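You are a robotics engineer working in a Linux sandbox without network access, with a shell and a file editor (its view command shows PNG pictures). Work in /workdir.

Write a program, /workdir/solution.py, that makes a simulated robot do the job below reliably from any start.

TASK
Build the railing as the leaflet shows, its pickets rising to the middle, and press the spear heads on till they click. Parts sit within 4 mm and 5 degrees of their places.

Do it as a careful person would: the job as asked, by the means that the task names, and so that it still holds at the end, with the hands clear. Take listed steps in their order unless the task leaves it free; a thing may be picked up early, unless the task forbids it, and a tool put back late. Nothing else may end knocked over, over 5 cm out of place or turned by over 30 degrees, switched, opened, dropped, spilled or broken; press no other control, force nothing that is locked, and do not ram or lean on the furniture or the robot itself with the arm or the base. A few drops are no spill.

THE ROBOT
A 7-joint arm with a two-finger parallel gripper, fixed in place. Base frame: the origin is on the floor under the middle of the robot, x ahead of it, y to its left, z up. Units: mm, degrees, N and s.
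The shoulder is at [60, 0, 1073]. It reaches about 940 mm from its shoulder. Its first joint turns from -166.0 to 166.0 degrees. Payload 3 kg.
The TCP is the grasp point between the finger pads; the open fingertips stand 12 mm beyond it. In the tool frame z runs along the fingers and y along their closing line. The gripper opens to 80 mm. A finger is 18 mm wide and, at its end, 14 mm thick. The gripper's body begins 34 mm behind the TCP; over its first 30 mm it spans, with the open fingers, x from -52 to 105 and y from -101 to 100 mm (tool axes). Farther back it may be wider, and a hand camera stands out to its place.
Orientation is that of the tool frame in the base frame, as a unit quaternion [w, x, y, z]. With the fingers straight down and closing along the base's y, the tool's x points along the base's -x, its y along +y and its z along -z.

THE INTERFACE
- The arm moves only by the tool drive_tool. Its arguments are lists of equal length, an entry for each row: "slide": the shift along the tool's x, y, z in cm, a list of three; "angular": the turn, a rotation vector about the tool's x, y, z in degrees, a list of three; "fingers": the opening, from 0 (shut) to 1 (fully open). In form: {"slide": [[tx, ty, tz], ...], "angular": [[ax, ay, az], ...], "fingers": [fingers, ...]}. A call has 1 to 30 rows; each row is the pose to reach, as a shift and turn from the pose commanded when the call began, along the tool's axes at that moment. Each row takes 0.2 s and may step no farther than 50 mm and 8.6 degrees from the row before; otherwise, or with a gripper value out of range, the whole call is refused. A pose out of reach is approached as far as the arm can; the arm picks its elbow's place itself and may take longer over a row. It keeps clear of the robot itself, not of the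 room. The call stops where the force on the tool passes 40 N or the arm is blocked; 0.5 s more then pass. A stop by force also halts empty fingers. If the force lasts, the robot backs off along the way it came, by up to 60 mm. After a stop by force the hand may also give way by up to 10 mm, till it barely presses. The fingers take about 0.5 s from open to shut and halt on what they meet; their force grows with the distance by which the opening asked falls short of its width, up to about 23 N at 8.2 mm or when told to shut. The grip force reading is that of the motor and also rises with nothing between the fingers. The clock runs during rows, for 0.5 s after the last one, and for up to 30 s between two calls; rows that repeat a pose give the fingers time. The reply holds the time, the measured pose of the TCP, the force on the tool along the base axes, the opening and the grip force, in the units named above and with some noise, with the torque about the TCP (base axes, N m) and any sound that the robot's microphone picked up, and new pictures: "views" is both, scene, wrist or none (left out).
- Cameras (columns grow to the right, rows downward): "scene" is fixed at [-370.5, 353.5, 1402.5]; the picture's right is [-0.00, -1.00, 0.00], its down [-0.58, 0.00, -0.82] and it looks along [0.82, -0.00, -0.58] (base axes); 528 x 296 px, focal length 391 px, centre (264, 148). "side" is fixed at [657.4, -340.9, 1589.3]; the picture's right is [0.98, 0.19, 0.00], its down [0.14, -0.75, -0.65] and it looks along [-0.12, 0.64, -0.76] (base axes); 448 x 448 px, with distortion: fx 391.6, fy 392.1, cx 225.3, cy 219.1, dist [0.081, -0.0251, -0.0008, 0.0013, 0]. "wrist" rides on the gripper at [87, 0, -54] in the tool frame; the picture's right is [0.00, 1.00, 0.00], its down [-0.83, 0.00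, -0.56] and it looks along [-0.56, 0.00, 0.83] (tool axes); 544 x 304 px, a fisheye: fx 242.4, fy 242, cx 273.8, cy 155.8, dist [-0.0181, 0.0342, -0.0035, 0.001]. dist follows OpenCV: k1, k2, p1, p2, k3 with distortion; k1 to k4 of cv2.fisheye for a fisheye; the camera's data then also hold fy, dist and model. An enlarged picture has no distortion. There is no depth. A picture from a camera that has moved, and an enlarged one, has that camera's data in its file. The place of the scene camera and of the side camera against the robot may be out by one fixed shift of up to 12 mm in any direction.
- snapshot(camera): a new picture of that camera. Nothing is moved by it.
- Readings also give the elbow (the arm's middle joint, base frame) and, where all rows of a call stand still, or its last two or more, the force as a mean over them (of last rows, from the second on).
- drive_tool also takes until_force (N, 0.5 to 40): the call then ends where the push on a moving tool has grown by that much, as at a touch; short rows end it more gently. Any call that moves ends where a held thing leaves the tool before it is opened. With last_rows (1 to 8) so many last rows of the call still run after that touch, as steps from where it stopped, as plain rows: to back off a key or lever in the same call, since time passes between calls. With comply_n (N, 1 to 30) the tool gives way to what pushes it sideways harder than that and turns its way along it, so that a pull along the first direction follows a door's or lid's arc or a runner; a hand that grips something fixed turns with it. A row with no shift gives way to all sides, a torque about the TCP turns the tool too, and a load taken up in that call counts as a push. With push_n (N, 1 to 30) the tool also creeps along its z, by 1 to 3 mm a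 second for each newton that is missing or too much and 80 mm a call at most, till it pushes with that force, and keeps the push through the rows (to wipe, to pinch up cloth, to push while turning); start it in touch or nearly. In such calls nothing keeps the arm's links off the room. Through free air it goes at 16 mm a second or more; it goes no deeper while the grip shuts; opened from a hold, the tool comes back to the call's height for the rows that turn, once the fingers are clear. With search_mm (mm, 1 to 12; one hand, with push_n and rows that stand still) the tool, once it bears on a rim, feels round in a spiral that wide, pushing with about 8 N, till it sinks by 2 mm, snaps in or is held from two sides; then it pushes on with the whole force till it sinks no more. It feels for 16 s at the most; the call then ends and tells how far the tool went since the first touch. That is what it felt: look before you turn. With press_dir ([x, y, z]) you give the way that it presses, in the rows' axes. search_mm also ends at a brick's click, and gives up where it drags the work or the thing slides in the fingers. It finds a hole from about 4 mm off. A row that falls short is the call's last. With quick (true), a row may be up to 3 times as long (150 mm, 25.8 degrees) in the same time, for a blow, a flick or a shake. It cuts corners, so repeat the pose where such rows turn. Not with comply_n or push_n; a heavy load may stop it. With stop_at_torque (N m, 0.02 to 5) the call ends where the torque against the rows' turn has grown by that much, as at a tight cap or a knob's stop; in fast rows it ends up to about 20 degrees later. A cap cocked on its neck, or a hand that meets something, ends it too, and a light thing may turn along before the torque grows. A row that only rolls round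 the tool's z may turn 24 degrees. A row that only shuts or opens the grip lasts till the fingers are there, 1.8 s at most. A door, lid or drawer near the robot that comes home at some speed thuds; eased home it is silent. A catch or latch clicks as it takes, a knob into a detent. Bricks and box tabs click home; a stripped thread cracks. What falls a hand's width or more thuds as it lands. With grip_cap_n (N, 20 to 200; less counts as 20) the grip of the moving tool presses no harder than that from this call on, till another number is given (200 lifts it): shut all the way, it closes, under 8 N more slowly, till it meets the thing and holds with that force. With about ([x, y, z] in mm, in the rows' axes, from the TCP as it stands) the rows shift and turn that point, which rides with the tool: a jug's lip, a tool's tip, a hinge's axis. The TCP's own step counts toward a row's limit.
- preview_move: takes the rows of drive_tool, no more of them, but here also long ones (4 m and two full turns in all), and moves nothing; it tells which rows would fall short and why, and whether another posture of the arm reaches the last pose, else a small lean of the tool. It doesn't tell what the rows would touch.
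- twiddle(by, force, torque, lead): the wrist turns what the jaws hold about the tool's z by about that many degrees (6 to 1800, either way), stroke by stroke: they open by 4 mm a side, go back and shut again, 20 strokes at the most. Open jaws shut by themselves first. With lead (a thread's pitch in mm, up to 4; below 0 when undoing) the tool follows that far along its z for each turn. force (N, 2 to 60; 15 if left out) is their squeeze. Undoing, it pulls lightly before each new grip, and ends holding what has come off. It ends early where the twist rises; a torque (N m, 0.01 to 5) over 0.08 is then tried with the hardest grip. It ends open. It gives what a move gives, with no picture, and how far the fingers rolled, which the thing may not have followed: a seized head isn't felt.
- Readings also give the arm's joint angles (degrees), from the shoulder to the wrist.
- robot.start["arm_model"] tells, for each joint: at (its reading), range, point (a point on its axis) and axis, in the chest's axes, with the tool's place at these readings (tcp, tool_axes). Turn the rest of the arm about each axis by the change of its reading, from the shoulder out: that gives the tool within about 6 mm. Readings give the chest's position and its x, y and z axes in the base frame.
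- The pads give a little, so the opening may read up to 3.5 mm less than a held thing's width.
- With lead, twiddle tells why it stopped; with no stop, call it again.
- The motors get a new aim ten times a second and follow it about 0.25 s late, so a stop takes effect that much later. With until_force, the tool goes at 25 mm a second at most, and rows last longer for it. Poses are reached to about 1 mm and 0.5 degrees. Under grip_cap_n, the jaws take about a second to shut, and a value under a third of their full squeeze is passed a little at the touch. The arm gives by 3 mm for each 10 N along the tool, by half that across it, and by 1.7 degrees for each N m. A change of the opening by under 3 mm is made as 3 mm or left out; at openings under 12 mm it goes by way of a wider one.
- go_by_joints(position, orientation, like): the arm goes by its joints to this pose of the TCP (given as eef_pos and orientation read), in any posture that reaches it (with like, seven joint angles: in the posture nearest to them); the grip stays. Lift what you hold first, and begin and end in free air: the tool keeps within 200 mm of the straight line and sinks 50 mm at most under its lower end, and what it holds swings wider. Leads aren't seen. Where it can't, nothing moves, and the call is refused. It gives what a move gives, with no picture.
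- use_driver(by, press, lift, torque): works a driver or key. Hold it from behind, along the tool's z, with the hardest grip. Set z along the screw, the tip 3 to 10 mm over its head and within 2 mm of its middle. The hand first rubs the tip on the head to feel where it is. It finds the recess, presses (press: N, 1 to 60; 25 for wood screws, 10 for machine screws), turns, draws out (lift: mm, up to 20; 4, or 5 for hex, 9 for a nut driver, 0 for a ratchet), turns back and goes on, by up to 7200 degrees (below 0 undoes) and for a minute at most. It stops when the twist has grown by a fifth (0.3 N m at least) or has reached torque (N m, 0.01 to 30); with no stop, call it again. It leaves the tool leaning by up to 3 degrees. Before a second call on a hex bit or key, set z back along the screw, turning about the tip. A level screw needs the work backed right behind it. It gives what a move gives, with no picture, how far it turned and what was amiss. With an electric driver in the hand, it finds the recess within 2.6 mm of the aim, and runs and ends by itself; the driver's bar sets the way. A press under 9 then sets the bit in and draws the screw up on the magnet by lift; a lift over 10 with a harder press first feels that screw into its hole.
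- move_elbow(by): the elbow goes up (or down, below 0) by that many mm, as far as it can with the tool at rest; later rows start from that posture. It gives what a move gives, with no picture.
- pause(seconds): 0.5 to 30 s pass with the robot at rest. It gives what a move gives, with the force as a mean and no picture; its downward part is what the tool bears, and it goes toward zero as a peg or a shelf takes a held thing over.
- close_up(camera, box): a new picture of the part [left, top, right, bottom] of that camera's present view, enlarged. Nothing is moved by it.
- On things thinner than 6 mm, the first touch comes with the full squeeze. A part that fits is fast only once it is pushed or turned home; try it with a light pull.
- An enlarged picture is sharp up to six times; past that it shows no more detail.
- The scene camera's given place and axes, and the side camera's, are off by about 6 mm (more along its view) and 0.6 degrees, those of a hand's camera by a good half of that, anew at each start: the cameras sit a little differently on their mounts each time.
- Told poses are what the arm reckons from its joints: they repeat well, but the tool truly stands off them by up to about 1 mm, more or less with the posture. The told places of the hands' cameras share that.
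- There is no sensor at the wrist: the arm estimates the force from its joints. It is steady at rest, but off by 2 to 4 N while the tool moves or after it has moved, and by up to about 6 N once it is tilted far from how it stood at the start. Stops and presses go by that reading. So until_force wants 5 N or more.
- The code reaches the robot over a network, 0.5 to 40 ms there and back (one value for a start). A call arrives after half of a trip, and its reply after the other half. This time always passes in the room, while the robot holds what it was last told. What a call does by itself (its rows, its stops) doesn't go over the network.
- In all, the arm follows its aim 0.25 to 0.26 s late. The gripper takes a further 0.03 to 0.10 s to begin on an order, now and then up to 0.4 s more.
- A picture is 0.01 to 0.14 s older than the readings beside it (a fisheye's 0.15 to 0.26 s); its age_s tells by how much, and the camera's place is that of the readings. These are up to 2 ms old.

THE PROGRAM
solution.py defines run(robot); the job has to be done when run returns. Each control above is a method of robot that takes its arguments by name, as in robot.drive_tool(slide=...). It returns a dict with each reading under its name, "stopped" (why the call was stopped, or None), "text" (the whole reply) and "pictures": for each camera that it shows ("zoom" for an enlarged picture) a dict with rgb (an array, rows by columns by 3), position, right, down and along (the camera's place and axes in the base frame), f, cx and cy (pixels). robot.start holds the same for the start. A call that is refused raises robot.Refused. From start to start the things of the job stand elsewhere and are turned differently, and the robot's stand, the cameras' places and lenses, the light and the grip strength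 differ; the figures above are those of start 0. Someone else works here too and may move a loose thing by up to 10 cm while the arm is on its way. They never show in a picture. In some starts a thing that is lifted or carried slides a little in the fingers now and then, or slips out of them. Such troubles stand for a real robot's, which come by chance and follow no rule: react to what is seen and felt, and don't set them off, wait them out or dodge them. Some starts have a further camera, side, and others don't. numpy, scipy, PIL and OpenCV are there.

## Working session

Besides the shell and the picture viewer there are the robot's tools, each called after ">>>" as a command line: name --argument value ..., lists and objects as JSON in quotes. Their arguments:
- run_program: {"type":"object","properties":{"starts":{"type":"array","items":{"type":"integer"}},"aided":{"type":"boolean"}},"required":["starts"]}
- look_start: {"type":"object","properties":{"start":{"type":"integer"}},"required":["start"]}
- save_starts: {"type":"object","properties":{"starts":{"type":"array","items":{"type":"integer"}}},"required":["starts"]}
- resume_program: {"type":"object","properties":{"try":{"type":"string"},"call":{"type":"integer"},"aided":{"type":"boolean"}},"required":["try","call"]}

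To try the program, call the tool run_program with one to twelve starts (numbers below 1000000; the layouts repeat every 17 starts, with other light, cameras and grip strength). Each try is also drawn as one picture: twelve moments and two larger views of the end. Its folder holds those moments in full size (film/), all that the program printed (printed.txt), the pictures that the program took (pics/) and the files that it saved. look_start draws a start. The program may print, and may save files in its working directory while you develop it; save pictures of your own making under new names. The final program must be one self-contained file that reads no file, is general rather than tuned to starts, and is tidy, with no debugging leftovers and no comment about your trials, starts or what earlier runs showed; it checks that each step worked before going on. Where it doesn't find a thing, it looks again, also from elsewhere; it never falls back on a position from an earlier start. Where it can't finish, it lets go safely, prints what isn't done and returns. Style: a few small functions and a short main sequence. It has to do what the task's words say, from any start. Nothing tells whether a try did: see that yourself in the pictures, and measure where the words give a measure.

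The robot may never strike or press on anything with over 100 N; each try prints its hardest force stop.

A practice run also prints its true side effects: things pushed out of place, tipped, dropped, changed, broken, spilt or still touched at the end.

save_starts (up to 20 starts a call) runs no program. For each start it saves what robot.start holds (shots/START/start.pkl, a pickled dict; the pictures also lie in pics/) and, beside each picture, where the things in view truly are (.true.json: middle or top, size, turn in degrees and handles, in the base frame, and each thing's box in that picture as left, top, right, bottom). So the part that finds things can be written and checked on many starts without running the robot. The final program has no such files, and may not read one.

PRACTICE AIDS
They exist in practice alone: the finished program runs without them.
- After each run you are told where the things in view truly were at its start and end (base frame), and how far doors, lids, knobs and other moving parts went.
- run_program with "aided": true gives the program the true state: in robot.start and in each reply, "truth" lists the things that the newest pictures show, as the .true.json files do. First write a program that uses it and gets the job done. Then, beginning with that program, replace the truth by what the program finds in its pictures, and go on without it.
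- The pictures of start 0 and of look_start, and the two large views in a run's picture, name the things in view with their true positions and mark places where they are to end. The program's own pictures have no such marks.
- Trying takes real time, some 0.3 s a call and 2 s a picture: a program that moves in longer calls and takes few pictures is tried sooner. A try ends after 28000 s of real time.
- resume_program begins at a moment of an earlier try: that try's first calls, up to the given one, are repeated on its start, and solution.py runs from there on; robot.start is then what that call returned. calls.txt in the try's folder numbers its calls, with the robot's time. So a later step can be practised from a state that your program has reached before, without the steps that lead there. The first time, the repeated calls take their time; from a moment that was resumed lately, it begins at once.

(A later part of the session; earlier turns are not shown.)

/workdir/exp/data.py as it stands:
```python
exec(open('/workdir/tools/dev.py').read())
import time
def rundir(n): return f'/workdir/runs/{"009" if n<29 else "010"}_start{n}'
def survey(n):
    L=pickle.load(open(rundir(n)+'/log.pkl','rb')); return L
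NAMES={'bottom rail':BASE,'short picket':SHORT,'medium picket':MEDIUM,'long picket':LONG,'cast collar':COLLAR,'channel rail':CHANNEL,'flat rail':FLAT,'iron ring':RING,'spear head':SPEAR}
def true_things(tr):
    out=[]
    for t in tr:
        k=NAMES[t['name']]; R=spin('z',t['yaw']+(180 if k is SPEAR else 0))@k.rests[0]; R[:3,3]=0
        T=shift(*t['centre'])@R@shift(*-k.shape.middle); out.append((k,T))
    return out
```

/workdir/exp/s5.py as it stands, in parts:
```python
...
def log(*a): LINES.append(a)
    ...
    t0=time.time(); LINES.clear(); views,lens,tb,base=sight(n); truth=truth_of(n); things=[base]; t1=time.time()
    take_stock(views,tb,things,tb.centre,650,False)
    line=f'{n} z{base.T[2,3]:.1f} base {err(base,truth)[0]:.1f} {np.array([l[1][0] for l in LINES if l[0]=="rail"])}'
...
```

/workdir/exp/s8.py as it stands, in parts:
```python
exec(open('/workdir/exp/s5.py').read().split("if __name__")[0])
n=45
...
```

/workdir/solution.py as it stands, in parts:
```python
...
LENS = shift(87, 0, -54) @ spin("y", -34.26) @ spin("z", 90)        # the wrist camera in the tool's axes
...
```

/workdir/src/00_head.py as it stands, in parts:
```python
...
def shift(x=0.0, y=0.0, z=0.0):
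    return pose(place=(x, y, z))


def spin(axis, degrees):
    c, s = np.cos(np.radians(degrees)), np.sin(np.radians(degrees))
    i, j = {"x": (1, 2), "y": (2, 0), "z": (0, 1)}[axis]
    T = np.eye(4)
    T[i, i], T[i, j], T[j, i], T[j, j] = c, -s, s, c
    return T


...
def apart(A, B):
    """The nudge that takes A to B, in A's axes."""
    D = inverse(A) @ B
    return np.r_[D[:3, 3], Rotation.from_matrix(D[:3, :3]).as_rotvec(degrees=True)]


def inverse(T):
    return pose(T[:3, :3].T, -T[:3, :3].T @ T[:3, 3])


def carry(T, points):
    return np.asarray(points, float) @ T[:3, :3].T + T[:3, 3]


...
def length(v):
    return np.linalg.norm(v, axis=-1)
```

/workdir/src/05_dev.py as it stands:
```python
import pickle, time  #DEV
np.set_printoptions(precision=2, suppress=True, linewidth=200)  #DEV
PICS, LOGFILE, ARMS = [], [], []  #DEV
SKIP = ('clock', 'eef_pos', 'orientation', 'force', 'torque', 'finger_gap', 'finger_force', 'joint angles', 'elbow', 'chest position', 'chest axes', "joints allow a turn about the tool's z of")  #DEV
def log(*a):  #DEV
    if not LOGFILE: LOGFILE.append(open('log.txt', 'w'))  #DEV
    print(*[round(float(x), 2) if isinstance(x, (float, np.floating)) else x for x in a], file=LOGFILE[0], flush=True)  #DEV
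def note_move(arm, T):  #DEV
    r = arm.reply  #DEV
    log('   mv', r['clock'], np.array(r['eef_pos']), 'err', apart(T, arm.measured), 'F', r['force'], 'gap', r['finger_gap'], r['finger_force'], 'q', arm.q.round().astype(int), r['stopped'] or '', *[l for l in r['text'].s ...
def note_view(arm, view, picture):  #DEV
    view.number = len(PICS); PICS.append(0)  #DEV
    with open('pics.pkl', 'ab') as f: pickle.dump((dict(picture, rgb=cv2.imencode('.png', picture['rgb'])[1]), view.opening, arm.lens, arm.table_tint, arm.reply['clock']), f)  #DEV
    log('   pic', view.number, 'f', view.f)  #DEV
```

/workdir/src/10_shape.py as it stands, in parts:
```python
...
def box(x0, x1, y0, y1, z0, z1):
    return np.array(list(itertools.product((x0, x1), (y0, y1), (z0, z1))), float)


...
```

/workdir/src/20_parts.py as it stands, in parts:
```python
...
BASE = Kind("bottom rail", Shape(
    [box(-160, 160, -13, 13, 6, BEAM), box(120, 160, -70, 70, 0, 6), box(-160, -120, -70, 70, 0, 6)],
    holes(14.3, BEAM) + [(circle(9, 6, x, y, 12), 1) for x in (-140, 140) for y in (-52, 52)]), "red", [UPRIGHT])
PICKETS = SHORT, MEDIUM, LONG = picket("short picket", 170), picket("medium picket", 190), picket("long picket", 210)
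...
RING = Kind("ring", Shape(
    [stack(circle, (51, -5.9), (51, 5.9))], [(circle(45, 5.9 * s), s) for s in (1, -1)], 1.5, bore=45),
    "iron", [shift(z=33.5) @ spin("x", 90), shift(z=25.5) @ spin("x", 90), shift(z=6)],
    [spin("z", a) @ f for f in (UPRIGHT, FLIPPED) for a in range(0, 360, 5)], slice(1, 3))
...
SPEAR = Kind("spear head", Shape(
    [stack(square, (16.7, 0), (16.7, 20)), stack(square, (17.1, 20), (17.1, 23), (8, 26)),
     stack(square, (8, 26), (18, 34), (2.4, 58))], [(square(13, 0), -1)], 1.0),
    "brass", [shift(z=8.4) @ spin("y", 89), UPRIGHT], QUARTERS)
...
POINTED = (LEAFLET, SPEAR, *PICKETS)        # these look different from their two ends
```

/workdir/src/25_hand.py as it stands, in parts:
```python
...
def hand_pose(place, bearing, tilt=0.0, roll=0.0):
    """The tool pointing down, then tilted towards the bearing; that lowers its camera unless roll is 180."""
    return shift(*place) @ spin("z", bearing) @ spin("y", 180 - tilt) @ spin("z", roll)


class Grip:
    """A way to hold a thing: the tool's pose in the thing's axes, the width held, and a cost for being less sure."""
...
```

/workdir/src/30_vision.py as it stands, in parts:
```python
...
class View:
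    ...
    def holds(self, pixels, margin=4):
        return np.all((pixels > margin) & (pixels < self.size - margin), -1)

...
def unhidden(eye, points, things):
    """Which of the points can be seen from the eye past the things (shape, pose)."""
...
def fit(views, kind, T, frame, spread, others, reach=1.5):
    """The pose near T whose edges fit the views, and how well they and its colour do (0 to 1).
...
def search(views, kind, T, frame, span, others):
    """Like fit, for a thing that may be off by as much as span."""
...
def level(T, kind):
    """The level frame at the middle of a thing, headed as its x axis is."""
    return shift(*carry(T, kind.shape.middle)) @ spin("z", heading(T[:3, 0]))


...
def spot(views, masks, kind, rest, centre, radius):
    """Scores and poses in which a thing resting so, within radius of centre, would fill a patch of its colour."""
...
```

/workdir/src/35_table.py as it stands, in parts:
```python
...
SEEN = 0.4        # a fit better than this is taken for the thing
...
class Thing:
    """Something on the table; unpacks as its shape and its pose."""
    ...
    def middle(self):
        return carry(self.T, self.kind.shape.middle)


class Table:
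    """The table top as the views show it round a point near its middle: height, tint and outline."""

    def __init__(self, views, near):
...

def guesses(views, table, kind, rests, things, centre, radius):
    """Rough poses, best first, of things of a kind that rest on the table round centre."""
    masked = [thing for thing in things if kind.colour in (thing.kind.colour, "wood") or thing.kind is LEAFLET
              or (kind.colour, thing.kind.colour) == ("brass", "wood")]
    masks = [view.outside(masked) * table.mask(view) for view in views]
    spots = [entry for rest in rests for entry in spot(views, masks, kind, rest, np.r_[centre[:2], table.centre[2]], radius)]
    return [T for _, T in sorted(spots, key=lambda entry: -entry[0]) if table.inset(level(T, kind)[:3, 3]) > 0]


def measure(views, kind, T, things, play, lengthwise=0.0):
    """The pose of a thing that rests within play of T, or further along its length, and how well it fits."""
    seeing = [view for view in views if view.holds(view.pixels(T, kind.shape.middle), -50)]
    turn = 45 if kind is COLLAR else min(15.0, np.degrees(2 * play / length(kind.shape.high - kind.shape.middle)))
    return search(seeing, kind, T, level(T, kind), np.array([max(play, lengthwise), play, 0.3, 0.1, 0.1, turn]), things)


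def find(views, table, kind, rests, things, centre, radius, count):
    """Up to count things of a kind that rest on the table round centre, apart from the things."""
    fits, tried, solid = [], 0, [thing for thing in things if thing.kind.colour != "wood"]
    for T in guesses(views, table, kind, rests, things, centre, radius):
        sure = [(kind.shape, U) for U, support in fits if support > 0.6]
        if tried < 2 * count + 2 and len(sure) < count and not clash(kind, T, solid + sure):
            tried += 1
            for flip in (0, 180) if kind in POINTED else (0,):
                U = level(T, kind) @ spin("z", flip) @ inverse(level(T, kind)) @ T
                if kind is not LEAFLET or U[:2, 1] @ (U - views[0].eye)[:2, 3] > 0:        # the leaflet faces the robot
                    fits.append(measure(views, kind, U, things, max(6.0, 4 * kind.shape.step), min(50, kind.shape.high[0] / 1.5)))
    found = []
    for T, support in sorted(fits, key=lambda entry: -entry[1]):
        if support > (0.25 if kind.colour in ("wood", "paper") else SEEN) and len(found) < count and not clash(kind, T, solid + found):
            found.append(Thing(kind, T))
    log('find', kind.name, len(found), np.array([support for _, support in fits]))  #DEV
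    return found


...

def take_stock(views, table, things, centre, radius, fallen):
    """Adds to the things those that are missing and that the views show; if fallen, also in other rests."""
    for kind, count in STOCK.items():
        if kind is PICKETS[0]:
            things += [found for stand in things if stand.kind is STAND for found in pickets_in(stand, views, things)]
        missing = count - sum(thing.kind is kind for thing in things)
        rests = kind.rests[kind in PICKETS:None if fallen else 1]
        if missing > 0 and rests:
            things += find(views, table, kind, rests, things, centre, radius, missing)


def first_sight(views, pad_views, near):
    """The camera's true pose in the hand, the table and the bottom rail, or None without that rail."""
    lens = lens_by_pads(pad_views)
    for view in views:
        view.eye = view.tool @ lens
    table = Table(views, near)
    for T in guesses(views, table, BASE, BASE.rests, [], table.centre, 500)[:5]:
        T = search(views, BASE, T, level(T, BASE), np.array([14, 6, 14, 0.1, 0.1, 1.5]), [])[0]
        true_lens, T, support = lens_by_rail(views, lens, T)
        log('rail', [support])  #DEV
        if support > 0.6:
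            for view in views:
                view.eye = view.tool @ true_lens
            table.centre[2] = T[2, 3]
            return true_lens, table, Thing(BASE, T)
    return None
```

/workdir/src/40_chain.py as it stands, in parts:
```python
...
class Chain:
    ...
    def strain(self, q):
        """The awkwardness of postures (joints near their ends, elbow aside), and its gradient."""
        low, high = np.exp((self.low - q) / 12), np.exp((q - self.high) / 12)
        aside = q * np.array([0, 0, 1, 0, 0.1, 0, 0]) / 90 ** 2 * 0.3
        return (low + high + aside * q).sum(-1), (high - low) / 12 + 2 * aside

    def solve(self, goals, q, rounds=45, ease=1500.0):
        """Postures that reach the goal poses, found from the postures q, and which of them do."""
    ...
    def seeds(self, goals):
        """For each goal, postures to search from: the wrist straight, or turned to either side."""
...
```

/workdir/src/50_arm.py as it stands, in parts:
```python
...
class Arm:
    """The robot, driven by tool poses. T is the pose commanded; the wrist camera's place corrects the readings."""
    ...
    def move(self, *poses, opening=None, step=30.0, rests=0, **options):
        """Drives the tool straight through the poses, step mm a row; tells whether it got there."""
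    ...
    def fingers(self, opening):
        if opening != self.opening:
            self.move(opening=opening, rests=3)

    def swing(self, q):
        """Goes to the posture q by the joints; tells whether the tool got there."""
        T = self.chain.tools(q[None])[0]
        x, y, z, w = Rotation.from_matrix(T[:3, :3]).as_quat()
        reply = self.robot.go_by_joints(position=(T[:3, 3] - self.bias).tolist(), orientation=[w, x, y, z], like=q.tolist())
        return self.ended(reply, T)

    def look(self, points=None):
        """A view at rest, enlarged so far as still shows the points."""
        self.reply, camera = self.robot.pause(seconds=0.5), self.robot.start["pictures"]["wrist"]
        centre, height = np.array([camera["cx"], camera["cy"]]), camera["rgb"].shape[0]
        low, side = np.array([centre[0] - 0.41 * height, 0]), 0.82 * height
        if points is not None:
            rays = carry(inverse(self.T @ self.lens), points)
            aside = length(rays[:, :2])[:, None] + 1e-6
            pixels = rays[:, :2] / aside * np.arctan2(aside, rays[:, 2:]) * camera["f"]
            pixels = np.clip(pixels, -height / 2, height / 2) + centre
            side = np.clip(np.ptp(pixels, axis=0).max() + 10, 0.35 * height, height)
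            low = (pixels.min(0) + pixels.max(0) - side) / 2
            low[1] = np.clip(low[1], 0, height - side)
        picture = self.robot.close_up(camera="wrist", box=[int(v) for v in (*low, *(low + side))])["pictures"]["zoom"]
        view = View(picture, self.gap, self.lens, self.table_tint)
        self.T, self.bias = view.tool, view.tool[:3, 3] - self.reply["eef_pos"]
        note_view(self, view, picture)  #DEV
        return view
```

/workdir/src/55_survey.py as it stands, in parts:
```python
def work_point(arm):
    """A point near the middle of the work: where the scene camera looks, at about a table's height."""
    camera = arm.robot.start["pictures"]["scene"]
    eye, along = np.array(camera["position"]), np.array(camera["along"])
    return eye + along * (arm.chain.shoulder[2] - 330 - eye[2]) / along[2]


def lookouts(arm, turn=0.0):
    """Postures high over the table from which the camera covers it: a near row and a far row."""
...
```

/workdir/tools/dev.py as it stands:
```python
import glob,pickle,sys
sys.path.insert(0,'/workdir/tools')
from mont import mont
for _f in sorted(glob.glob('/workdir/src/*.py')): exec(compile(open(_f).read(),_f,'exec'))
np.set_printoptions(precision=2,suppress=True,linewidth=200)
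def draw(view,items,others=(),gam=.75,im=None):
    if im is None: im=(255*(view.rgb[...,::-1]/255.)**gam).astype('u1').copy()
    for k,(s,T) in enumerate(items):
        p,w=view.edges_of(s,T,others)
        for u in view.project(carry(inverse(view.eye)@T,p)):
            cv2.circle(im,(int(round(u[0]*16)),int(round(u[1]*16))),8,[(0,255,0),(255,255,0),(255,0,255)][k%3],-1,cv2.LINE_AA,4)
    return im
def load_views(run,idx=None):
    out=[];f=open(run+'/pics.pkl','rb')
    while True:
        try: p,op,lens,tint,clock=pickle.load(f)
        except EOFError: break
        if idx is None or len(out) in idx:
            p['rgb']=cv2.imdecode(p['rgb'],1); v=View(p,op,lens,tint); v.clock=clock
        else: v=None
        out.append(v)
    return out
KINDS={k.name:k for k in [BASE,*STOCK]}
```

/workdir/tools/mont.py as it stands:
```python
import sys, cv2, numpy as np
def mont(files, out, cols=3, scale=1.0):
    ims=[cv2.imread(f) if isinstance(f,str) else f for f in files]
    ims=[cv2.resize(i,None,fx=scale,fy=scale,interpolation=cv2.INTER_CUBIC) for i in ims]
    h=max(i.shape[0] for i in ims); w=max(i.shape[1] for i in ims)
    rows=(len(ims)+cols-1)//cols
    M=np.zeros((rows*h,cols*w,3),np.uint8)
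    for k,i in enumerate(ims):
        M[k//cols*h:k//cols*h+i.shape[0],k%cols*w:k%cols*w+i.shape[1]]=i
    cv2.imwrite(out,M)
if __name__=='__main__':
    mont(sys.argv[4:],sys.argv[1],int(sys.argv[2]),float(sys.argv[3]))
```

```bash
cd /workdir; python - <<'E'
p='src/50_arm.py'; s=open(p).read()
old=s[s.index("    def swing(self, q):"):s.index("        T = self.chain.tools(q[None])[0]\n        x, y, z, w")]
new='''    def swing(self, q):
        """Goes to the posture q by the joints, in hops that bow little; tells whether the tool got there."""
        way = np.linspace(self.q, q, 9)
        places = self.chain.tools(way)[:, :3, 3]
        bow = places - np.linspace(places[0], places[-1], 9)
        if length(bow).max() > 90 or bow[:, 2].min() < -25:
            return self.swing(way[4]) and self.swing(q)
'''
s=s.replace(old,new)
open(p,'w').write(s)
p='src/45_plan.py'; s=open(p).read()
s=s.replace('''def design(base):''','''def viewpoints(room, points, others):
    """Up to three postures, the best first, from which the camera shows most of the points, each from another side."""
    chain, middle = room.chain, (points.min(0) + points.max(0)) / 2
    focus = carry(LENS @ spin("x", 8), (0, 0, 190 + 0.7 * length(np.ptp(points, axis=0))))
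    tools = [hand_pose(middle, bearing, tilt) @ shift(*-focus) for bearing in range(0, 360, 20) for tilt in (-15, 10, 25)]
    tools = np.array([tool for tool in tools if room.lift(tool, 80, 20) == 0]).reshape(-1, 4, 4)
    q, works = chain.solve(tools, chain.seeds(tools)[:, 0])
    eyes = (tools @ LENS)[:, :3, 3]
    sides = (eyes - middle) / length(eyes - middle)[:, None]
    shown = [unhidden(eye, points, others).mean() for eye in eyes]
    merit = np.where(works & (room.arm_gap(q) > 20), shown - abs(sides[:, 2] - 0.65) - chain.strain(q)[0] / 3, -np.inf)
    found = []
    while len(found) < 3 and merit.max(initial=-np.inf) > -np.inf:
        found.append(q[merit.argmax()])
        merit[sides @ sides[merit.argmax()] > 0.8] = -np.inf
    return found


def design(base):''')
open(p,'w').write(s)
p='src/35_table.py'; s=open(p).read()
s=s.replace('''        return carry(self.T, self.kind.shape.middle)
''','''        return carry(self.T, self.kind.shape.middle)

    @property
    def corners(self):
        return carry(self.T, self.kind.shape.corners)
''')
open(p,'w').write(s)
E
cat > src/60_work.py <<'E'
# ---------------------------------------------------------------- the arm among the things

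class Trouble(Exception):
    """A step did not work out."""


class Work:
    """The arm at its table, what is known of the things there, and the one that it holds."""

    def __init__(self, robot):
        self.arm, self.table, self.base, self.things = Arm(robot), None, None, []
        self.held, self.hold, self.width = None, None, 0.0        # hold is the tool's pose in the held thing's axes
        self.poles = [picture["position"] for name, picture in robot.start["pictures"].items() if name != "wrist"]
        ARMS.append(self)  #DEV

    def others(self, thing=None):
        return [other for other in self.things if other not in (thing, self.held)]

    def loose(self, kind):
        return [thing for thing in self.things if thing.kind is kind and not thing.place]

    def room(self, things=None):
        return Room(self.arm.chain, self.table, self.others() if things is None else things, self.poles)

    def lose(self, thing, how):
        self.things.remove(thing)
        self.held = None if thing is self.held else self.held
        raise Trouble(f"a {thing.kind.name} {how}")

    def check_grip(self):
        if self.held and self.arm.gap < self.width / 2:
            self.lose(self.held, "slipped out of the fingers")

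    def go(self, q):
        """Takes the arm to a posture: straight up till it is clear, then by a free way."""
        arm, room, opening = self.arm, self.room(), round(self.arm.gap)
        held = (self.held.kind.shape, inverse(self.hold)) if self.held else None
        up = room.lift(arm.T, opening, 13, held)
        if up > 0:
            arm.move(shift(z=up + 1) @ arm.T, step=12, until_force=15)
        way = room.route(arm.q, q, opening, held)
        if way is None:
            raise Trouble("there is no free way for the arm")
        for posture in way:
            arrived = arm.swing(posture)
            self.check_grip()
            if not arrived:
                raise Trouble("the arm was stopped on its way")

    def views_of(self, things, from_here=True):
        """Yields views of some things: from where the arm stands, then from other sides."""
        corners = np.vstack([thing.corners for thing in things])
        if from_here:
            yield self.arm.look(surround(corners, 14))
        points = np.vstack([carry(T, shape.core[:100]) for shape, T in things])
        for q in viewpoints(self.room(), points, [other for other in self.others() if other not in things]):
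            self.go(q)
            yield self.arm.look(surround(corners, 25))

    def follow_base(self, views):
        """Measures the bottom rail anew, and with it all that is built on it; tells whether it was seen."""
        base, hiding = self.base, [thing for thing in self.things if thing is not self.base]
        T, support = fit(views, BASE, base.T, base.T, (1.5, 1.5, 0.5, 0.03, 0.03, 0.4), hiding)
        log('  base', support, apart(base.T, T))  #DEV
        if support > SEEN:
            for thing in [thing for thing in self.things if thing.place] + [base]:
                thing.T = T @ inverse(base.T) @ thing.T
            self.table.centre[2] = T[2, 3]
        return support > SEEN


def surround(points, margin):
    """The points, and more that lie so far from them."""
    return np.vstack([points + margin * way for way in (*np.eye(3), *-np.eye(3))])


# ---------------------------------------------------------------- looking over the table

def get_bearings(work):
    """Looks the table over from above, sets the camera right by the finger pads and the bottom rail, and takes stock."""
    arm = work.arm
    arm.move(shift(z=arm.chain.shoulder[2] + 150 - arm.T[2, 3]) @ arm.T, opening=80)
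    for turn in (0, 9, -9):
        views, pad_views = [arm.look() for q in lookouts(arm, turn) if arm.swing(q)], []
        for opening in (30, 80):
            arm.fingers(opening)
            pad_views.append(arm.look(carry(arm.T, box(-25, 25, -opening / 2 - 25, opening / 2 + 25, -15, 20))))
        found = first_sight(views, pad_views, work_point(arm))
        if found:
            arm.lens, work.table, work.base = found
            arm.table_tint, work.things = work.table.tint, [work.base]
            take_stock(views, work.table, work.things, fallen=False)
            note_things(work)  #DEV
            return
    raise Trouble("the bottom rail was not found")


def survey(work, turn):
    """Looks the table over again: forgets what is no longer where it was, and finds what is missing."""
    views = []
    if not work.held:
        work.go(work.arm.q)
        work.arm.fingers(80)
    for q in lookouts(work.arm, turn):
        work.go(q)
        views.append(work.arm.look())
    for thing in work.others(work.base):
        if not thing.place and measure(views, thing.kind, thing.T, work.others(thing), 2)[1] < least_support(thing.kind):
            work.things.remove(thing)
    if not work.follow_base(views):
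        for found in find(views, work.table, BASE, BASE.rests, work.others(work.base), 1):
            work.base.T = min(found.T @ BASE.turns, key=lambda T: length(apart(work.base.T, T)[3:]))
    take_stock(views, work.table, work.things, fallen=True)
    note_things(work)  #DEV


def locate(work, thing):
    """Measures a resting thing closely; tells whether it lay as it was thought to."""
    kind, was = thing.kind, thing.T
    for count, view in enumerate(work.views_of([thing])):
        poses = both_ways(kind, thing.T) if thing.T[2, 2] < 0.5 else [thing.T]
        T, support = max((measure([view], kind, T, work.others(thing), 8) for T in poses), key=lambda entry: entry[1])
        log('  locate', kind.name, support, apart(was, T), truly(kind, T))  #DEV
        if support > SEEN:
            thing.T = min(T @ kind.turns, key=lambda T: length(apart(was, T)[3:]))
            return count == 0 and alike(was, thing.T)
    work.lose(thing, "is not where it was")


def alike(A, B):
    off = apart(A, B)
    return length(off[:3]) < 4 and length(off[3:]) < 4


def sits(work, thing, view):
    """Whether the view shows a part in its place."""
    goal = thing.place.T
    T, support = fit([view], thing.kind, goal, level(goal, thing.kind), (2, 2, 2, 2, 2, 2), work.others(thing), 2.5)
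    off = apart(level(goal, thing.kind), level(goal, thing.kind) @ inverse(goal) @ T)
    log('  sits', thing.kind.name, support, apart(goal, T), truly(thing.kind, T))  #DEV
    return support > SEEN and length(carry(T, thing.kind.shape.middle) - carry(goal, thing.kind.shape.middle)) < 3.5


def amiss(work, things, from_here):
    """Those of some parts of the railing that no view shows in their places."""
    for view in work.views_of(things, from_here):
        work.follow_base([view])
        things = [thing for thing in things if not sits(work, thing, view)]
        if not things:
            break
    return things


# ---------------------------------------------------------------- taking and leaving things

def take(work, thing, lane):
    """Comes down the lane on a thing, grips it and lifts it."""
    arm, grip = work.arm, lane.grip
    tool = thing.T @ lane.hold
    tool = shift(z=work.room(work.others(thing)).lift(tool, grip.opening)) @ tool
    above = shift(z=arm.T[2, 3] - tool[2, 3]) @ tool
    arm.move(above, opening=grip.opening, rests=2)
    if not arm.move(tool, until_force=8, step=10) and length(apart(arm.T, tool)[:3]) > 2.5:
        arm.move(above, step=15)
        raise Trouble(f"something was in the way to a {thing.kind.name}")
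    arm.fingers(0)
    if abs(arm.gap - grip.width) > min(3.0, grip.width / 2):
        arm.fingers(grip.opening)
        arm.move(above, step=15)
        raise Trouble(f"the fingers missed a {thing.kind.name}")
    work.held, work.hold, work.width = thing, inverse(thing.T) @ arm.T, grip.width
    arm.move(shift(z=lane.place.rise + 10) @ arm.T, step=8)
    arm.move(above, step=15)
    work.check_grip()


def aim(work, place, views):
    """Adds a view of the held thing over its place; measures how it is held, and where the bottom rail is."""
    arm, thing = work.arm, work.held
    thing.T = arm.T @ inverse(work.hold)
    mouth = carry(place.T, thing.kind.shape.corners) + (0, 0, place.rise)
    views.append(arm.look(surround(np.vstack([thing.corners, mouth, mouth - (0, 0, 30)]), 25)))
    work.check_grip()
    span = np.array([6, 0.3, 6, 0.2, 0.1 if thing.kind is RING else 6, 0.2])
    T, support = search(views[-1:], thing.kind, arm.T @ inverse(work.hold), arm.T, span, work.others())
    log('  held', thing.kind.name, support, apart(work.hold, inverse(T) @ arm.T), truly(thing.kind, T))  #DEV
    if support > SEEN:
        work.hold = inverse(T) @ arm.T
    thing.T = arm.T @ inverse(work.hold)
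    if place.base:
        work.follow_base(views[-1:])


def lane_for_held(work, place):
    """The lane by which the thing, held as it is, gets to its place, or else to some place on the table."""
    room, grip = work.room(), Grip(work.hold, work.width)
    found = list(lanes(room, place, [grip]).values())
    found = found or [lane for halt in halts(room, place.kind) for lane in lanes(room, halt, [grip]).values()]
    if not found:
        raise Trouble(f"a {place.kind.name} is held so that it cannot be put down")
    return min(found, key=lambda lane: lane.cost)


def lower(work, place, aside):
    """Lowers the held thing into its place as far as there is room for the hand; tells whether it went."""
    arm, tool = work.arm, shift(*aside) @ place.T @ work.hold
    low = work.room().lift(place.T @ work.hold, round(work.width) + 11)
    log('  lower', place.kind.name, 'low', low, 'rise', place.rise)  #DEV
    arm.move(shift(z=place.rise + 6) @ tool, rests=1)
    if place.kind is SPEAR and place.base:
        arm.sounds = ""
        arm.move(shift(z=-8) @ tool, step=2, until_force=22)
        return "snap" in arm.sounds
    entered = max(low, place.rise - 8)
    if arm.move(shift(z=entered) @ tool, step=2, until_force=8) and entered > low:
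        arm.move(shift(z=low) @ place.T @ work.hold, step=10, until_force=8)
    return arm.T[2, 3] - tool[2, 3] < low + 3


def leave(work, lane):
    """Brings the held thing by the lane to its place, and lets go of it there."""
    arm, thing, views = work.arm, work.held, []
    for _ in range(3):
        work.go(lane.q)
        aim(work, lane.place, views)
        if alike(work.hold, lane.hold):
            break
        lane = lane_for_held(work, lane.place)
        work.hold = lane.hold
    place = lane.place
    for aside in [(0, 0, 0)] * 2 + [carry(spin("z", 60 * k), (2.5, 0, 0)) for k in (0, 3, 1, 4, 2, 5)]:
        arm.move(shift(z=place.rise + 12) @ place.T @ work.hold, step=15)
        aim(work, place, views)
        went = lower(work, place, aside)
        work.check_grip()
        if went:
            arm.fingers(round(work.width) + 11)
            work.held, thing.T, thing.place = None, place.T, place if place.base else None
            arm.move(shift(z=lane.top) @ place.T @ work.hold, step=20)
            arm.fingers(80)
            return
    raise Trouble(f"a {thing.kind.name} does not go into its place")


def transfer(work, thing, onward):
    """Takes a thing with one of the grips that have a lane onward, and leaves it where that lane ends."""
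    for _ in range(3):
        picks = ways_to(work, thing, onward)
        if not picks:
            raise Trouble(f"a {thing.kind.name} cannot be gripped where it is")
        lane = min(picks.values(), key=lambda lane: lane.cost + onward[lane.grip].cost)
        log('transfer', thing.kind.name, 'grip', GRIPS[thing.kind].index(lane.grip), lane.cost, onward[lane.grip].cost, 'tops', lane.top, onward[lane.grip].top, 'goal' if onward[lane.grip].place.base else 'halt', onward[lane.grip].place.own[:3, 3])  #DEV
        work.go(lane.q)
        if locate(work, thing):
            break
    take(work, thing, lane)
    work.hold = onward[lane.grip].hold @ inverse(lane.hold) @ work.hold
    leave(work, onward[lane.grip])


def ways_to(work, thing, grips, others=None):
    """The lanes by which a resting thing can be taken with these grips."""
    place = Place(thing.kind, thing.T, 30 if thing.kind in PICKETS else 10)
    return lanes(work.room(work.others(thing) if others is None else others), place, grips)


# ---------------------------------------------------------------- building

def choose(work, places):
    """A loose part and the lanes that lead it to one of the places, the far ones first, if need be by way of the table."""
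    for place in sorted(places, key=lambda place: -length((place.T[:3, 3] - work.arm.chain.shoulder)[:2])):
        grips, parts = GRIPS[place.kind], work.loose(place.kind)
        onward = lanes(work.room(), place, grips) if parts else {}
        for detour in (False, True) if onward else ():
            onward = by_way_of_halts(work.room(), place.kind, grips, onward) if detour else onward
            costs = {thing: lane.cost + onward[grip].cost for thing in parts for grip, lane in
                     sorted(ways_to(work, thing, onward).items(), key=lambda entry: -entry[1].cost - onward[entry[0]].cost)}
            if costs:
                return min(costs, key=costs.get), onward
    raise Trouble(f"no {places[0].kind.name} is in sight and within reach")


def shut_in(work, steps):
    """The loose parts that could not be gripped once the railing has grown as far as their step."""
    found, built = [], []
    for places in steps:
        built += [Thing(place.kind, place.T) for place in places]
        for thing in work.loose(places[0].kind) if places[0].kind not in PICKETS else ():
            others = [other for other in work.others(thing) if other.kind not in PICKETS]
            found += [] if ways_to(work, thing, GRIPS[thing.kind], others + built) else [thing]
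    return found


def bring_forward(work, thing, steps):
    """Moves a part, if it can be gripped now, to where the finished railing leaves it in reach; tells whether it did."""
    grips = list(ways_to(work, thing, GRIPS[thing.kind]))
    room = work.room(work.others(thing) + [Thing(place.kind, place.T) for places in steps for place in places])
    found = [lane for halt in (halts(room, thing.kind) if grips else ()) for lane in lanes(room, halt, grips).values()]
    if found:
        transfer(work, thing, {lane.grip: lane for lane in sorted(found, key=lambda lane: -lane.cost)})
    return bool(found)


def open_places(work, places):
    return [place for place in places if not any(thing.place is place for thing in work.things)]


def advance(work, places):
    """Brings one more part towards its place, and checks it there; after the last of a step, checks them all."""
    if work.held:
        thing = work.held
        lane = lane_for_held(work, next(place for place in open_places(work, places) if place.kind is thing.kind))
        work.hold = lane.hold
        leave(work, lane)
    else:
        thing, onward = choose(work, open_places(work, places))
        transfer(work, thing, onward)
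    wrong = amiss(work, [thing], True) if thing.place else []
    if not wrong and not open_places(work, places):
        wrong = amiss(work, [thing for thing in work.things if thing.place in places], False)
    if wrong:
        work.lose(wrong[0], "does not sit in its place")


def build(work, steps):
    """Carries out the steps in their order; after a trouble it looks the table over and goes on."""
    early, troubles = shut_in(work, steps), 0
    for places in steps:
        for _ in range(4 * len(places) + 6):
            if not open_places(work, places):
                break
            try:
                if not work.held:
                    early = [thing for thing in early if thing in work.loose(thing.kind) and not bring_forward(work, thing, steps)]
                advance(work, places)
            except Trouble as trouble:
                troubles += 1
                log('TROUBLE', trouble)  #DEV
                if troubles > 3: raise  #DEV
                if troubles > 12:
                    raise
                survey(work, 9 * (troubles % 3 - 1))
        if open_places(work, places):
            raise Trouble(f"the step with the {places[0].kind.name} would not come right")


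def stand_clear(work):
    """Puts down what is still held, and takes the hand well away."""
    if work.held:
        lane = lane_for_held(work, halts(work.room(), work.held.kind)[0])
        work.hold = lane.hold
        leave(work, lane)
    work.go(lookouts(work.arm)[2])


def run(robot):
    work, steps = Work(robot), []
    try:
        get_bearings(work)
        steps = design(work.base)
        build(work, steps)
        for thing in amiss(work, [thing for thing in work.things if thing.place], False):
            print(f"Not confirmed: a {thing.kind.name} was not seen in its place at the end.")
    except (Trouble, robot.Refused) as trouble:
        left = [place.kind.name for places in steps for place in open_places(work, places)]
        print(f"Stopped because {trouble}. Not done: {', '.join(left) or 'the railing'}.")
    if work.table:
        stand_clear(work)
    log('end', work.arm.reply['clock'], time.process_time())  #DEV
E
python - <<'E'
p='/workdir/src/35_table.py'; s=open(p).read()
s=s.replace("def guesses(views, table, kind, rests, things, centre, radius):","def guesses(views, table, kind, rests, things):")
s=s.replace("that rest on the table round centre.\"\"\"","that rest on the table.\"\"\"")
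s=s.replace("spot(views, masks, kind, rest, np.r_[centre[:2], table.centre[2]], radius)","spot(views, masks, kind, rest, table.centre, 650)")
s=s.replace("def find(views, table, kind, rests, things, centre, radius, count):","def find(views, table, kind, rests, things, count):")
s=s.replace("on the table round centre, apart","on the table, apart")
s=s.replace("guesses(views, table, kind, rests, things, centre, radius)","guesses(views, table, kind, rests, things)")
s=s.replace("def take_stock(views, table, things, centre, radius, fallen):","def take_stock(views, table, things, fallen):")
s=s.replace("find(views, table, kind, rests, things, centre, radius, missing)","find(views, table, kind, rests, things, missing)")
s=s.replace("BASE.rests, [], table.centre, 500)","BASE.rests, [])")
s=s.replace('''            for flip in (0, 180) if kind in POINTED else (0,):
                U = level(T, kind) @ spin("z", flip) @ inverse(level(T, kind)) @ T
''','''            for U in both_ways(kind, T):
''')
s=s.replace('''(0.25 if kind.colour in ("wood", "paper") else SEEN)''',"least_support(kind)")
s=s.replace('''def find(views''','''def both_ways(kind, T):
    """A pose on the table and, for a thing with two unlike ends, the same turned end for end."""
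    frame = level(T, kind)
    return [T, frame @ spin("z", 180) @ inverse(frame) @ T][:1 + (kind in POINTED)]


def least_support(kind):
    return 0.25 if kind.colour in ("wood", "paper") else SEEN


def find(views''')
open(p,'w').write(s)
p='/workdir/exp/s5.py'; s=open(p).read()
s=s.replace("take_stock(views,tb,things,tb.centre,650,False)","take_stock(views,tb,things,False)")
open(p,'w').write(s)
E
python - <<'E'
import pickle,glob
L=pickle.load(open('/workdir/runs/009_start17/log.pkl','rb'))
print(L[0][3][:3])
E
cat /workdir/runs/012_start34/printed.txt | head -5; ls /workdir/runs/012_start34; head -c 900 /workdir/shots/0/pics/000_scene.true.json
```

```text
[{'name': 'bottom rail', 'centre': [452.0, 371.0, 759.0], 'size': [320.0, 140.0, 38.0], 'yaw': -43.0, 'tilt': 0, 'foot_top_z': [740.0, 778.0]}, {'name': 'short picket', 'centre': [247.0, 634.0, 830.0], 'size': [10.0, 10.0, 170.0], 'yaw': -47.0, 'tilt': 0, 'foot_top_z': [745.0, 915.0]}, {'name': 'medium picket', 'centre': [333.0, 541.0, 840.0], 'size': [10.0, 10.0, 190.0], 'yaw': -47.0, 'tilt': 0, 'foot_top_z': [745.0, 935.0]}]
calls.txt
film
film.png
log.txt
pics
pics.pkl
printed.txt
solution.py
{"time_s": 0.0, "things": [{"name": "bottom rail", "centre": [452.0, 371.0, 759.0], "size": [320.0, 140.0, 38.0], "yaw": -43.0, "tilt": 0, "foot_top_z": [740.0, 778.0], "box": [196, 131, 316, 212]}, {"name": "short picket", "centre": [247.0, 634.0, 830.0], "size": [10.0, 10.0, 170.0], "yaw": -47.0, "tilt": 0, "foot_top_z": [745.0, 915.0], "box": [123, 163, 142, 217]}, {"name": "medium picket", "centre": [333.0, 541.0, 840.0], "size": [10.0, 10.0, 190.0], "yaw": -47.0, "tilt": 0, "foot_top_z": [745.0, 935.0], "box": [176, 132, 190, 191]}, {"name": "long picket", "centre": [219.0, 665.0, 850.0], "size": [10.0, 10.0, 210.0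], "yaw": -47.0, "tilt": 0, "foot_top_z": [745.0, 955.0], "box": [98, 156, 125, 227]}, {"name": "medium picket", "centre": [276.0, 603.0, 840.0], "size": [10.0, 10.0, 190.0], "yaw": -47.0, "tilt": 0, "foot_top_z": [745.0, 935.0], "box": [141, 147, 159, 208]}, {"name": "sho
```

```bash
cd /workdir; cat >> src/05_dev.py <<'E'
TRUTH = {}  #DEV
class Spy:  #DEV
    def __init__(self, robot): self.robot, self.calls = robot, 0  #DEV
    def __getattr__(self, name):  #DEV
        f = getattr(self.robot, name)  #DEV
        if name in ('start', 'Refused'): return f  #DEV
        def call(**k):  #DEV
            self.calls += 1; TRUTH['calls'] = self.calls; r = f(**k)  #DEV
            if r.get('truth'): TRUTH['now'] = r['truth']  #DEV
            return r  #DEV
        return call  #DEV
def truly(kind, T):  #DEV
    m = carry(T, kind.shape.middle); c = [t for t in TRUTH.get('now', []) if t['name'].endswith(kind.name)]  #DEV
    if not c: return ''  #DEV
    t = min(c, key=lambda t: length(m - t['centre']))  #DEV
    return f"TRUE {(m - t['centre']).round(1)} tilt {t['tilt']}" if length(m - t['centre']) < 120 else ''  #DEV
def note_things(work):  #DEV
    log('things', {k.name: sum(t.kind is k for t in work.things) - n for k, n in STOCK.items() if sum(t.kind is k for t in work.things) != n}, 'z', work.table.centre[2], 'cpu', time.process_time())  #DEV
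    with open('things.pkl', 'ab') as f: pickle.dump(([(t.kind.name, t.T) for t in work.things], work.table.T, work.table.half, work.table.centre), f)  #DEV
E
python - <<'E'
p='/workdir/src/05_dev.py'; s=open(p).read()
s=s.replace("log('   mv', r['clock']","log('   mv', TRUTH.get('calls'), r['clock']")
s=s.replace("""    with open('pics.pkl', 'ab') as f: pickle.dump((dict(picture, rgb=cv2.imencode('.png', picture['rgb'])[1]), view.opening, arm.lens, arm.table_tint, arm.reply['clock']), f)  #DEV""","""    w = ARMS[0]; state = dict(things=[(t.kind.name, t.T, t is w.held, bool(t.place)) for t in w.things], hold=w.hold, truth=TRUTH.get('now'))  #DEV
    with open('pics.pkl', 'ab') as f: pickle.dump((dict(picture, state=state, rgb=cv2.imencode('.png', picture['rgb'])[1]), view.opening, arm.lens, arm.table_tint, arm.reply['clock']), f)  #DEV""")
open(p,'w').write(s)
p='/workdir/src/60_work.py'; s=open(p).read()
s=s.replace("def run(robot):\n","def run(robot):\n    robot = Spy(robot)  #DEV\n")
open(p,'w').write(s)
p='/workdir/tools/dev.py'; s=open(p).read()
s=s.replace("v.clock=clock","v.clock=clock; v.state=p.get('state')")
open(p,'w').write(s)
E
cat > tools/build.sh <<'E'
# build.sh [final]
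cd /workdir
if [ "$1" = final ]; then cat src/*.py | grep -v '#DEV$' > solution.py; else cat src/*.py > solution.py; fi
python -c "import ast;ast.parse(open('/workdir/solution.py').read())"; python -m pyflakes solution.py 2>/dev/null; wc -l solution.py
E
bash tools/build.sh
```

```text
1481 solution.py
```

>>> run_program --starts '[51,59]' --aided true

```text
start 51: the program ran to its end; ended at 607 s after 349 calls; force stops 0; side effects: none; picture: runs/014_start51/film.png
truly, at the start (base frame, mm): bottom rail middle [452.0, 371.0, 759.0], turned -43.0 degrees; short picket middle [247.0, 634.0, 830.0], turned -47.0 degrees; medium picket middle [333.0, 541.0, 840.0], turned -47.0 degrees; long picket middle [219.0, 665.0, 850.0], turned -47.0 degrees; medium picket middle [276.0, 603.0, 840.0], turned -47.0 degrees; short picket middle [304.0, 572.0, 830.0], turned -47.0 degrees; cast collar middle [223.0, 429.0, 765.0], turned -176.0 degrees; cast collar middle [582.0, 475.0, 765.0], turned 114.0 degrees; cast collar middle [137.0, 608.0, 765.0], turned -45.0 degrees; channel rail middle [347.0, 280.0, 759.0], turned -47.0 degrees; flat rail middle [306.0, 242.0, 756.0], turned -47.0 degrees; iron ring middle [639.0, 238.0, 774.0], turned -81.0 degrees; iron ring middle [694.0, 247.0, 774.0], turned -81.0 degrees; iron ring middle [652.0, 155.0, 774.0], turned -81.0 degrees; iron ring middle [707.0, 164.0, 774.0], turned -81.0 degrees; spear head middle [575.0, -51.0, 749.0], turned -25.0 degrees
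truly, at the end (base frame, mm): bottom rail middle [452.0, 371.0, 759.0], turned -43.0 degrees; short picket middle [357.0, 457.0, 837.0], turned -42.0 degrees; medium picket middle [499.0, 327.0, 847.0], turned -42.0 degrees; long picket middle [452.0, 371.0, 857.0], turned -133.0 degrees; medium picket middle [404.0, 414.0, 847.0], turned -42.0 degrees; short picket middle [546.0, 285.0, 837.0], turned -132.0 degrees; cast collar middle [357.0, 457.0, 803.0], turned 138.0 degrees; cast collar middle [451.0, 371.0, 803.0], turned 138.0 degrees; cast collar middle [546.0, 284.0, 803.0], turned -133.0 degrees; channel rail middle [451.0, 371.0, 833.0], turned 138.0 degrees; flat rail middle [306.0, 242.0, 756.0], turned -47.0 degrees; iron ring middle [639.0, 238.0, 774.0], turned -81.0 degrees; iron ring middle [694.0, 247.0, 774.0], turned -81.0 degrees; iron ring middle [652.0, 155.0, 774.0], turned -81.0 degrees; iron ring middle [707.0, 164.0, 774.0], turned -81.0 degrees; spear head middle [575.0, -51.0, 749.0], turned -25.0 degrees
Stopped because no channel rail is in sight and within reach. Not done: channel rail, ring, ring, ring, ring, flat rail, spear head, spear head, spear head, spear head, spear head.

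start 59: the program crashed; ended at 181 s after 113 calls; force stops 0; side effects: rl picket2 is still touched; picture: runs/014_start59/film.png
truly, at the start (base frame, mm): bottom rail middle [386.0, 490.0, 759.0], turned -49.0 degrees; short picket middle [229.0, 838.0, 830.0], turned -45.0 degrees; medium picket middle [318.0, 749.0, 840.0], turned -45.0 degrees; long picket middle [199.0, 868.0, 850.0], turned -45.0 degrees; medium picket middle [258.0, 808.0, 840.0], turned -45.0 degrees; short picket middle [288.0, 779.0, 830.0], turned -45.0 degrees; cast collar middle [156.0, 779.0, 765.0], turned 95.0 degrees; cast collar middle [207.0, 644.0, 765.0], turned -54.0 degrees; cast collar middle [70.0, 562.0, 765.0], turned 148.0 degrees; channel rail middle [237.0, 461.0, 759.0], turned -46.0 degrees; flat rail middle [196.0, 422.0, 756.0], turned -46.0 degrees; iron ring middle [604.0, 395.0, 774.0], turned -67.0 degrees; iron ring middle [656.0, 417.0, 774.0], turned -67.0 degrees; iron ring middle [637.0, 318.0, 774.0], turned -67.0 degrees; iron ring middle [688.0, 339.0, 774.0], turned -67.0 degrees; spear head middle [477.0, 265.0, 749.0], turned 21.0 degrees
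truly, at the end (base frame, mm): bottom rail middle [386.0, 490.0, 759.0], turned -49.0 degrees; short picket middle [229.0, 838.0, 830.0], turned -45.0 degrees; medium picket middle [344.0, 538.0, 847.0], turned 41.0 degrees; long picket middle [198.0, 870.0, 985.0], turned -45.0 degrees; medium picket middle [258.0, 808.0, 840.0], turned -45.0 degrees; short picket middle [302.0, 586.0, 837.0], turned -49.0 degrees; cast collar middle [156.0, 779.0, 765.0], turned 95.0 degrees; cast collar middle [207.0, 644.0, 765.0], turned -54.0 degrees; cast collar middle [70.0, 562.0, 765.0], turned 148.0 degrees; channel rail middle [237.0, 461.0, 759.0], turned -46.0 degrees; flat rail middle [196.0, 422.0, 756.0], turned -46.0 degrees; iron ring middle [604.0, 395.0, 774.0], turned -67.0 degrees; iron ring middle [656.0, 417.0, 774.0], turned -67.0 degrees; iron ring middle [637.0, 318.0, 774.0], turned -67.0 degrees; iron ring middle [688.0, 339.0, 774.0], turned -67.0 degrees; spear head middle [477.0, 265.0, 749.0], turned 21.0 degrees
Stopped because it found no way there; nothing moved. Not done: short picket, medium picket, long picket, collar, collar, collar, channel rail, ring, ring, ring, ring, flat rail, spear head, spear head, spear head, spear head, spear head.
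Traceback (most recent call last):
  File "solution.py", line 1480, in run
    stand_clear(work)
    ~~~~~~~~~~~^^^^^^
  File "solution.py", line 1461, in stand_clear
    lane = lane_for_held(work, halts(work.room(), work.held.kind)[0])
  File "solution.py", line 1311, in lane_for_held
    raise Trouble(f"a {place.kind.name} is held so that it cannot be put down")
<run_path>.Trouble: a long picket is held so that it cannot be put down
```

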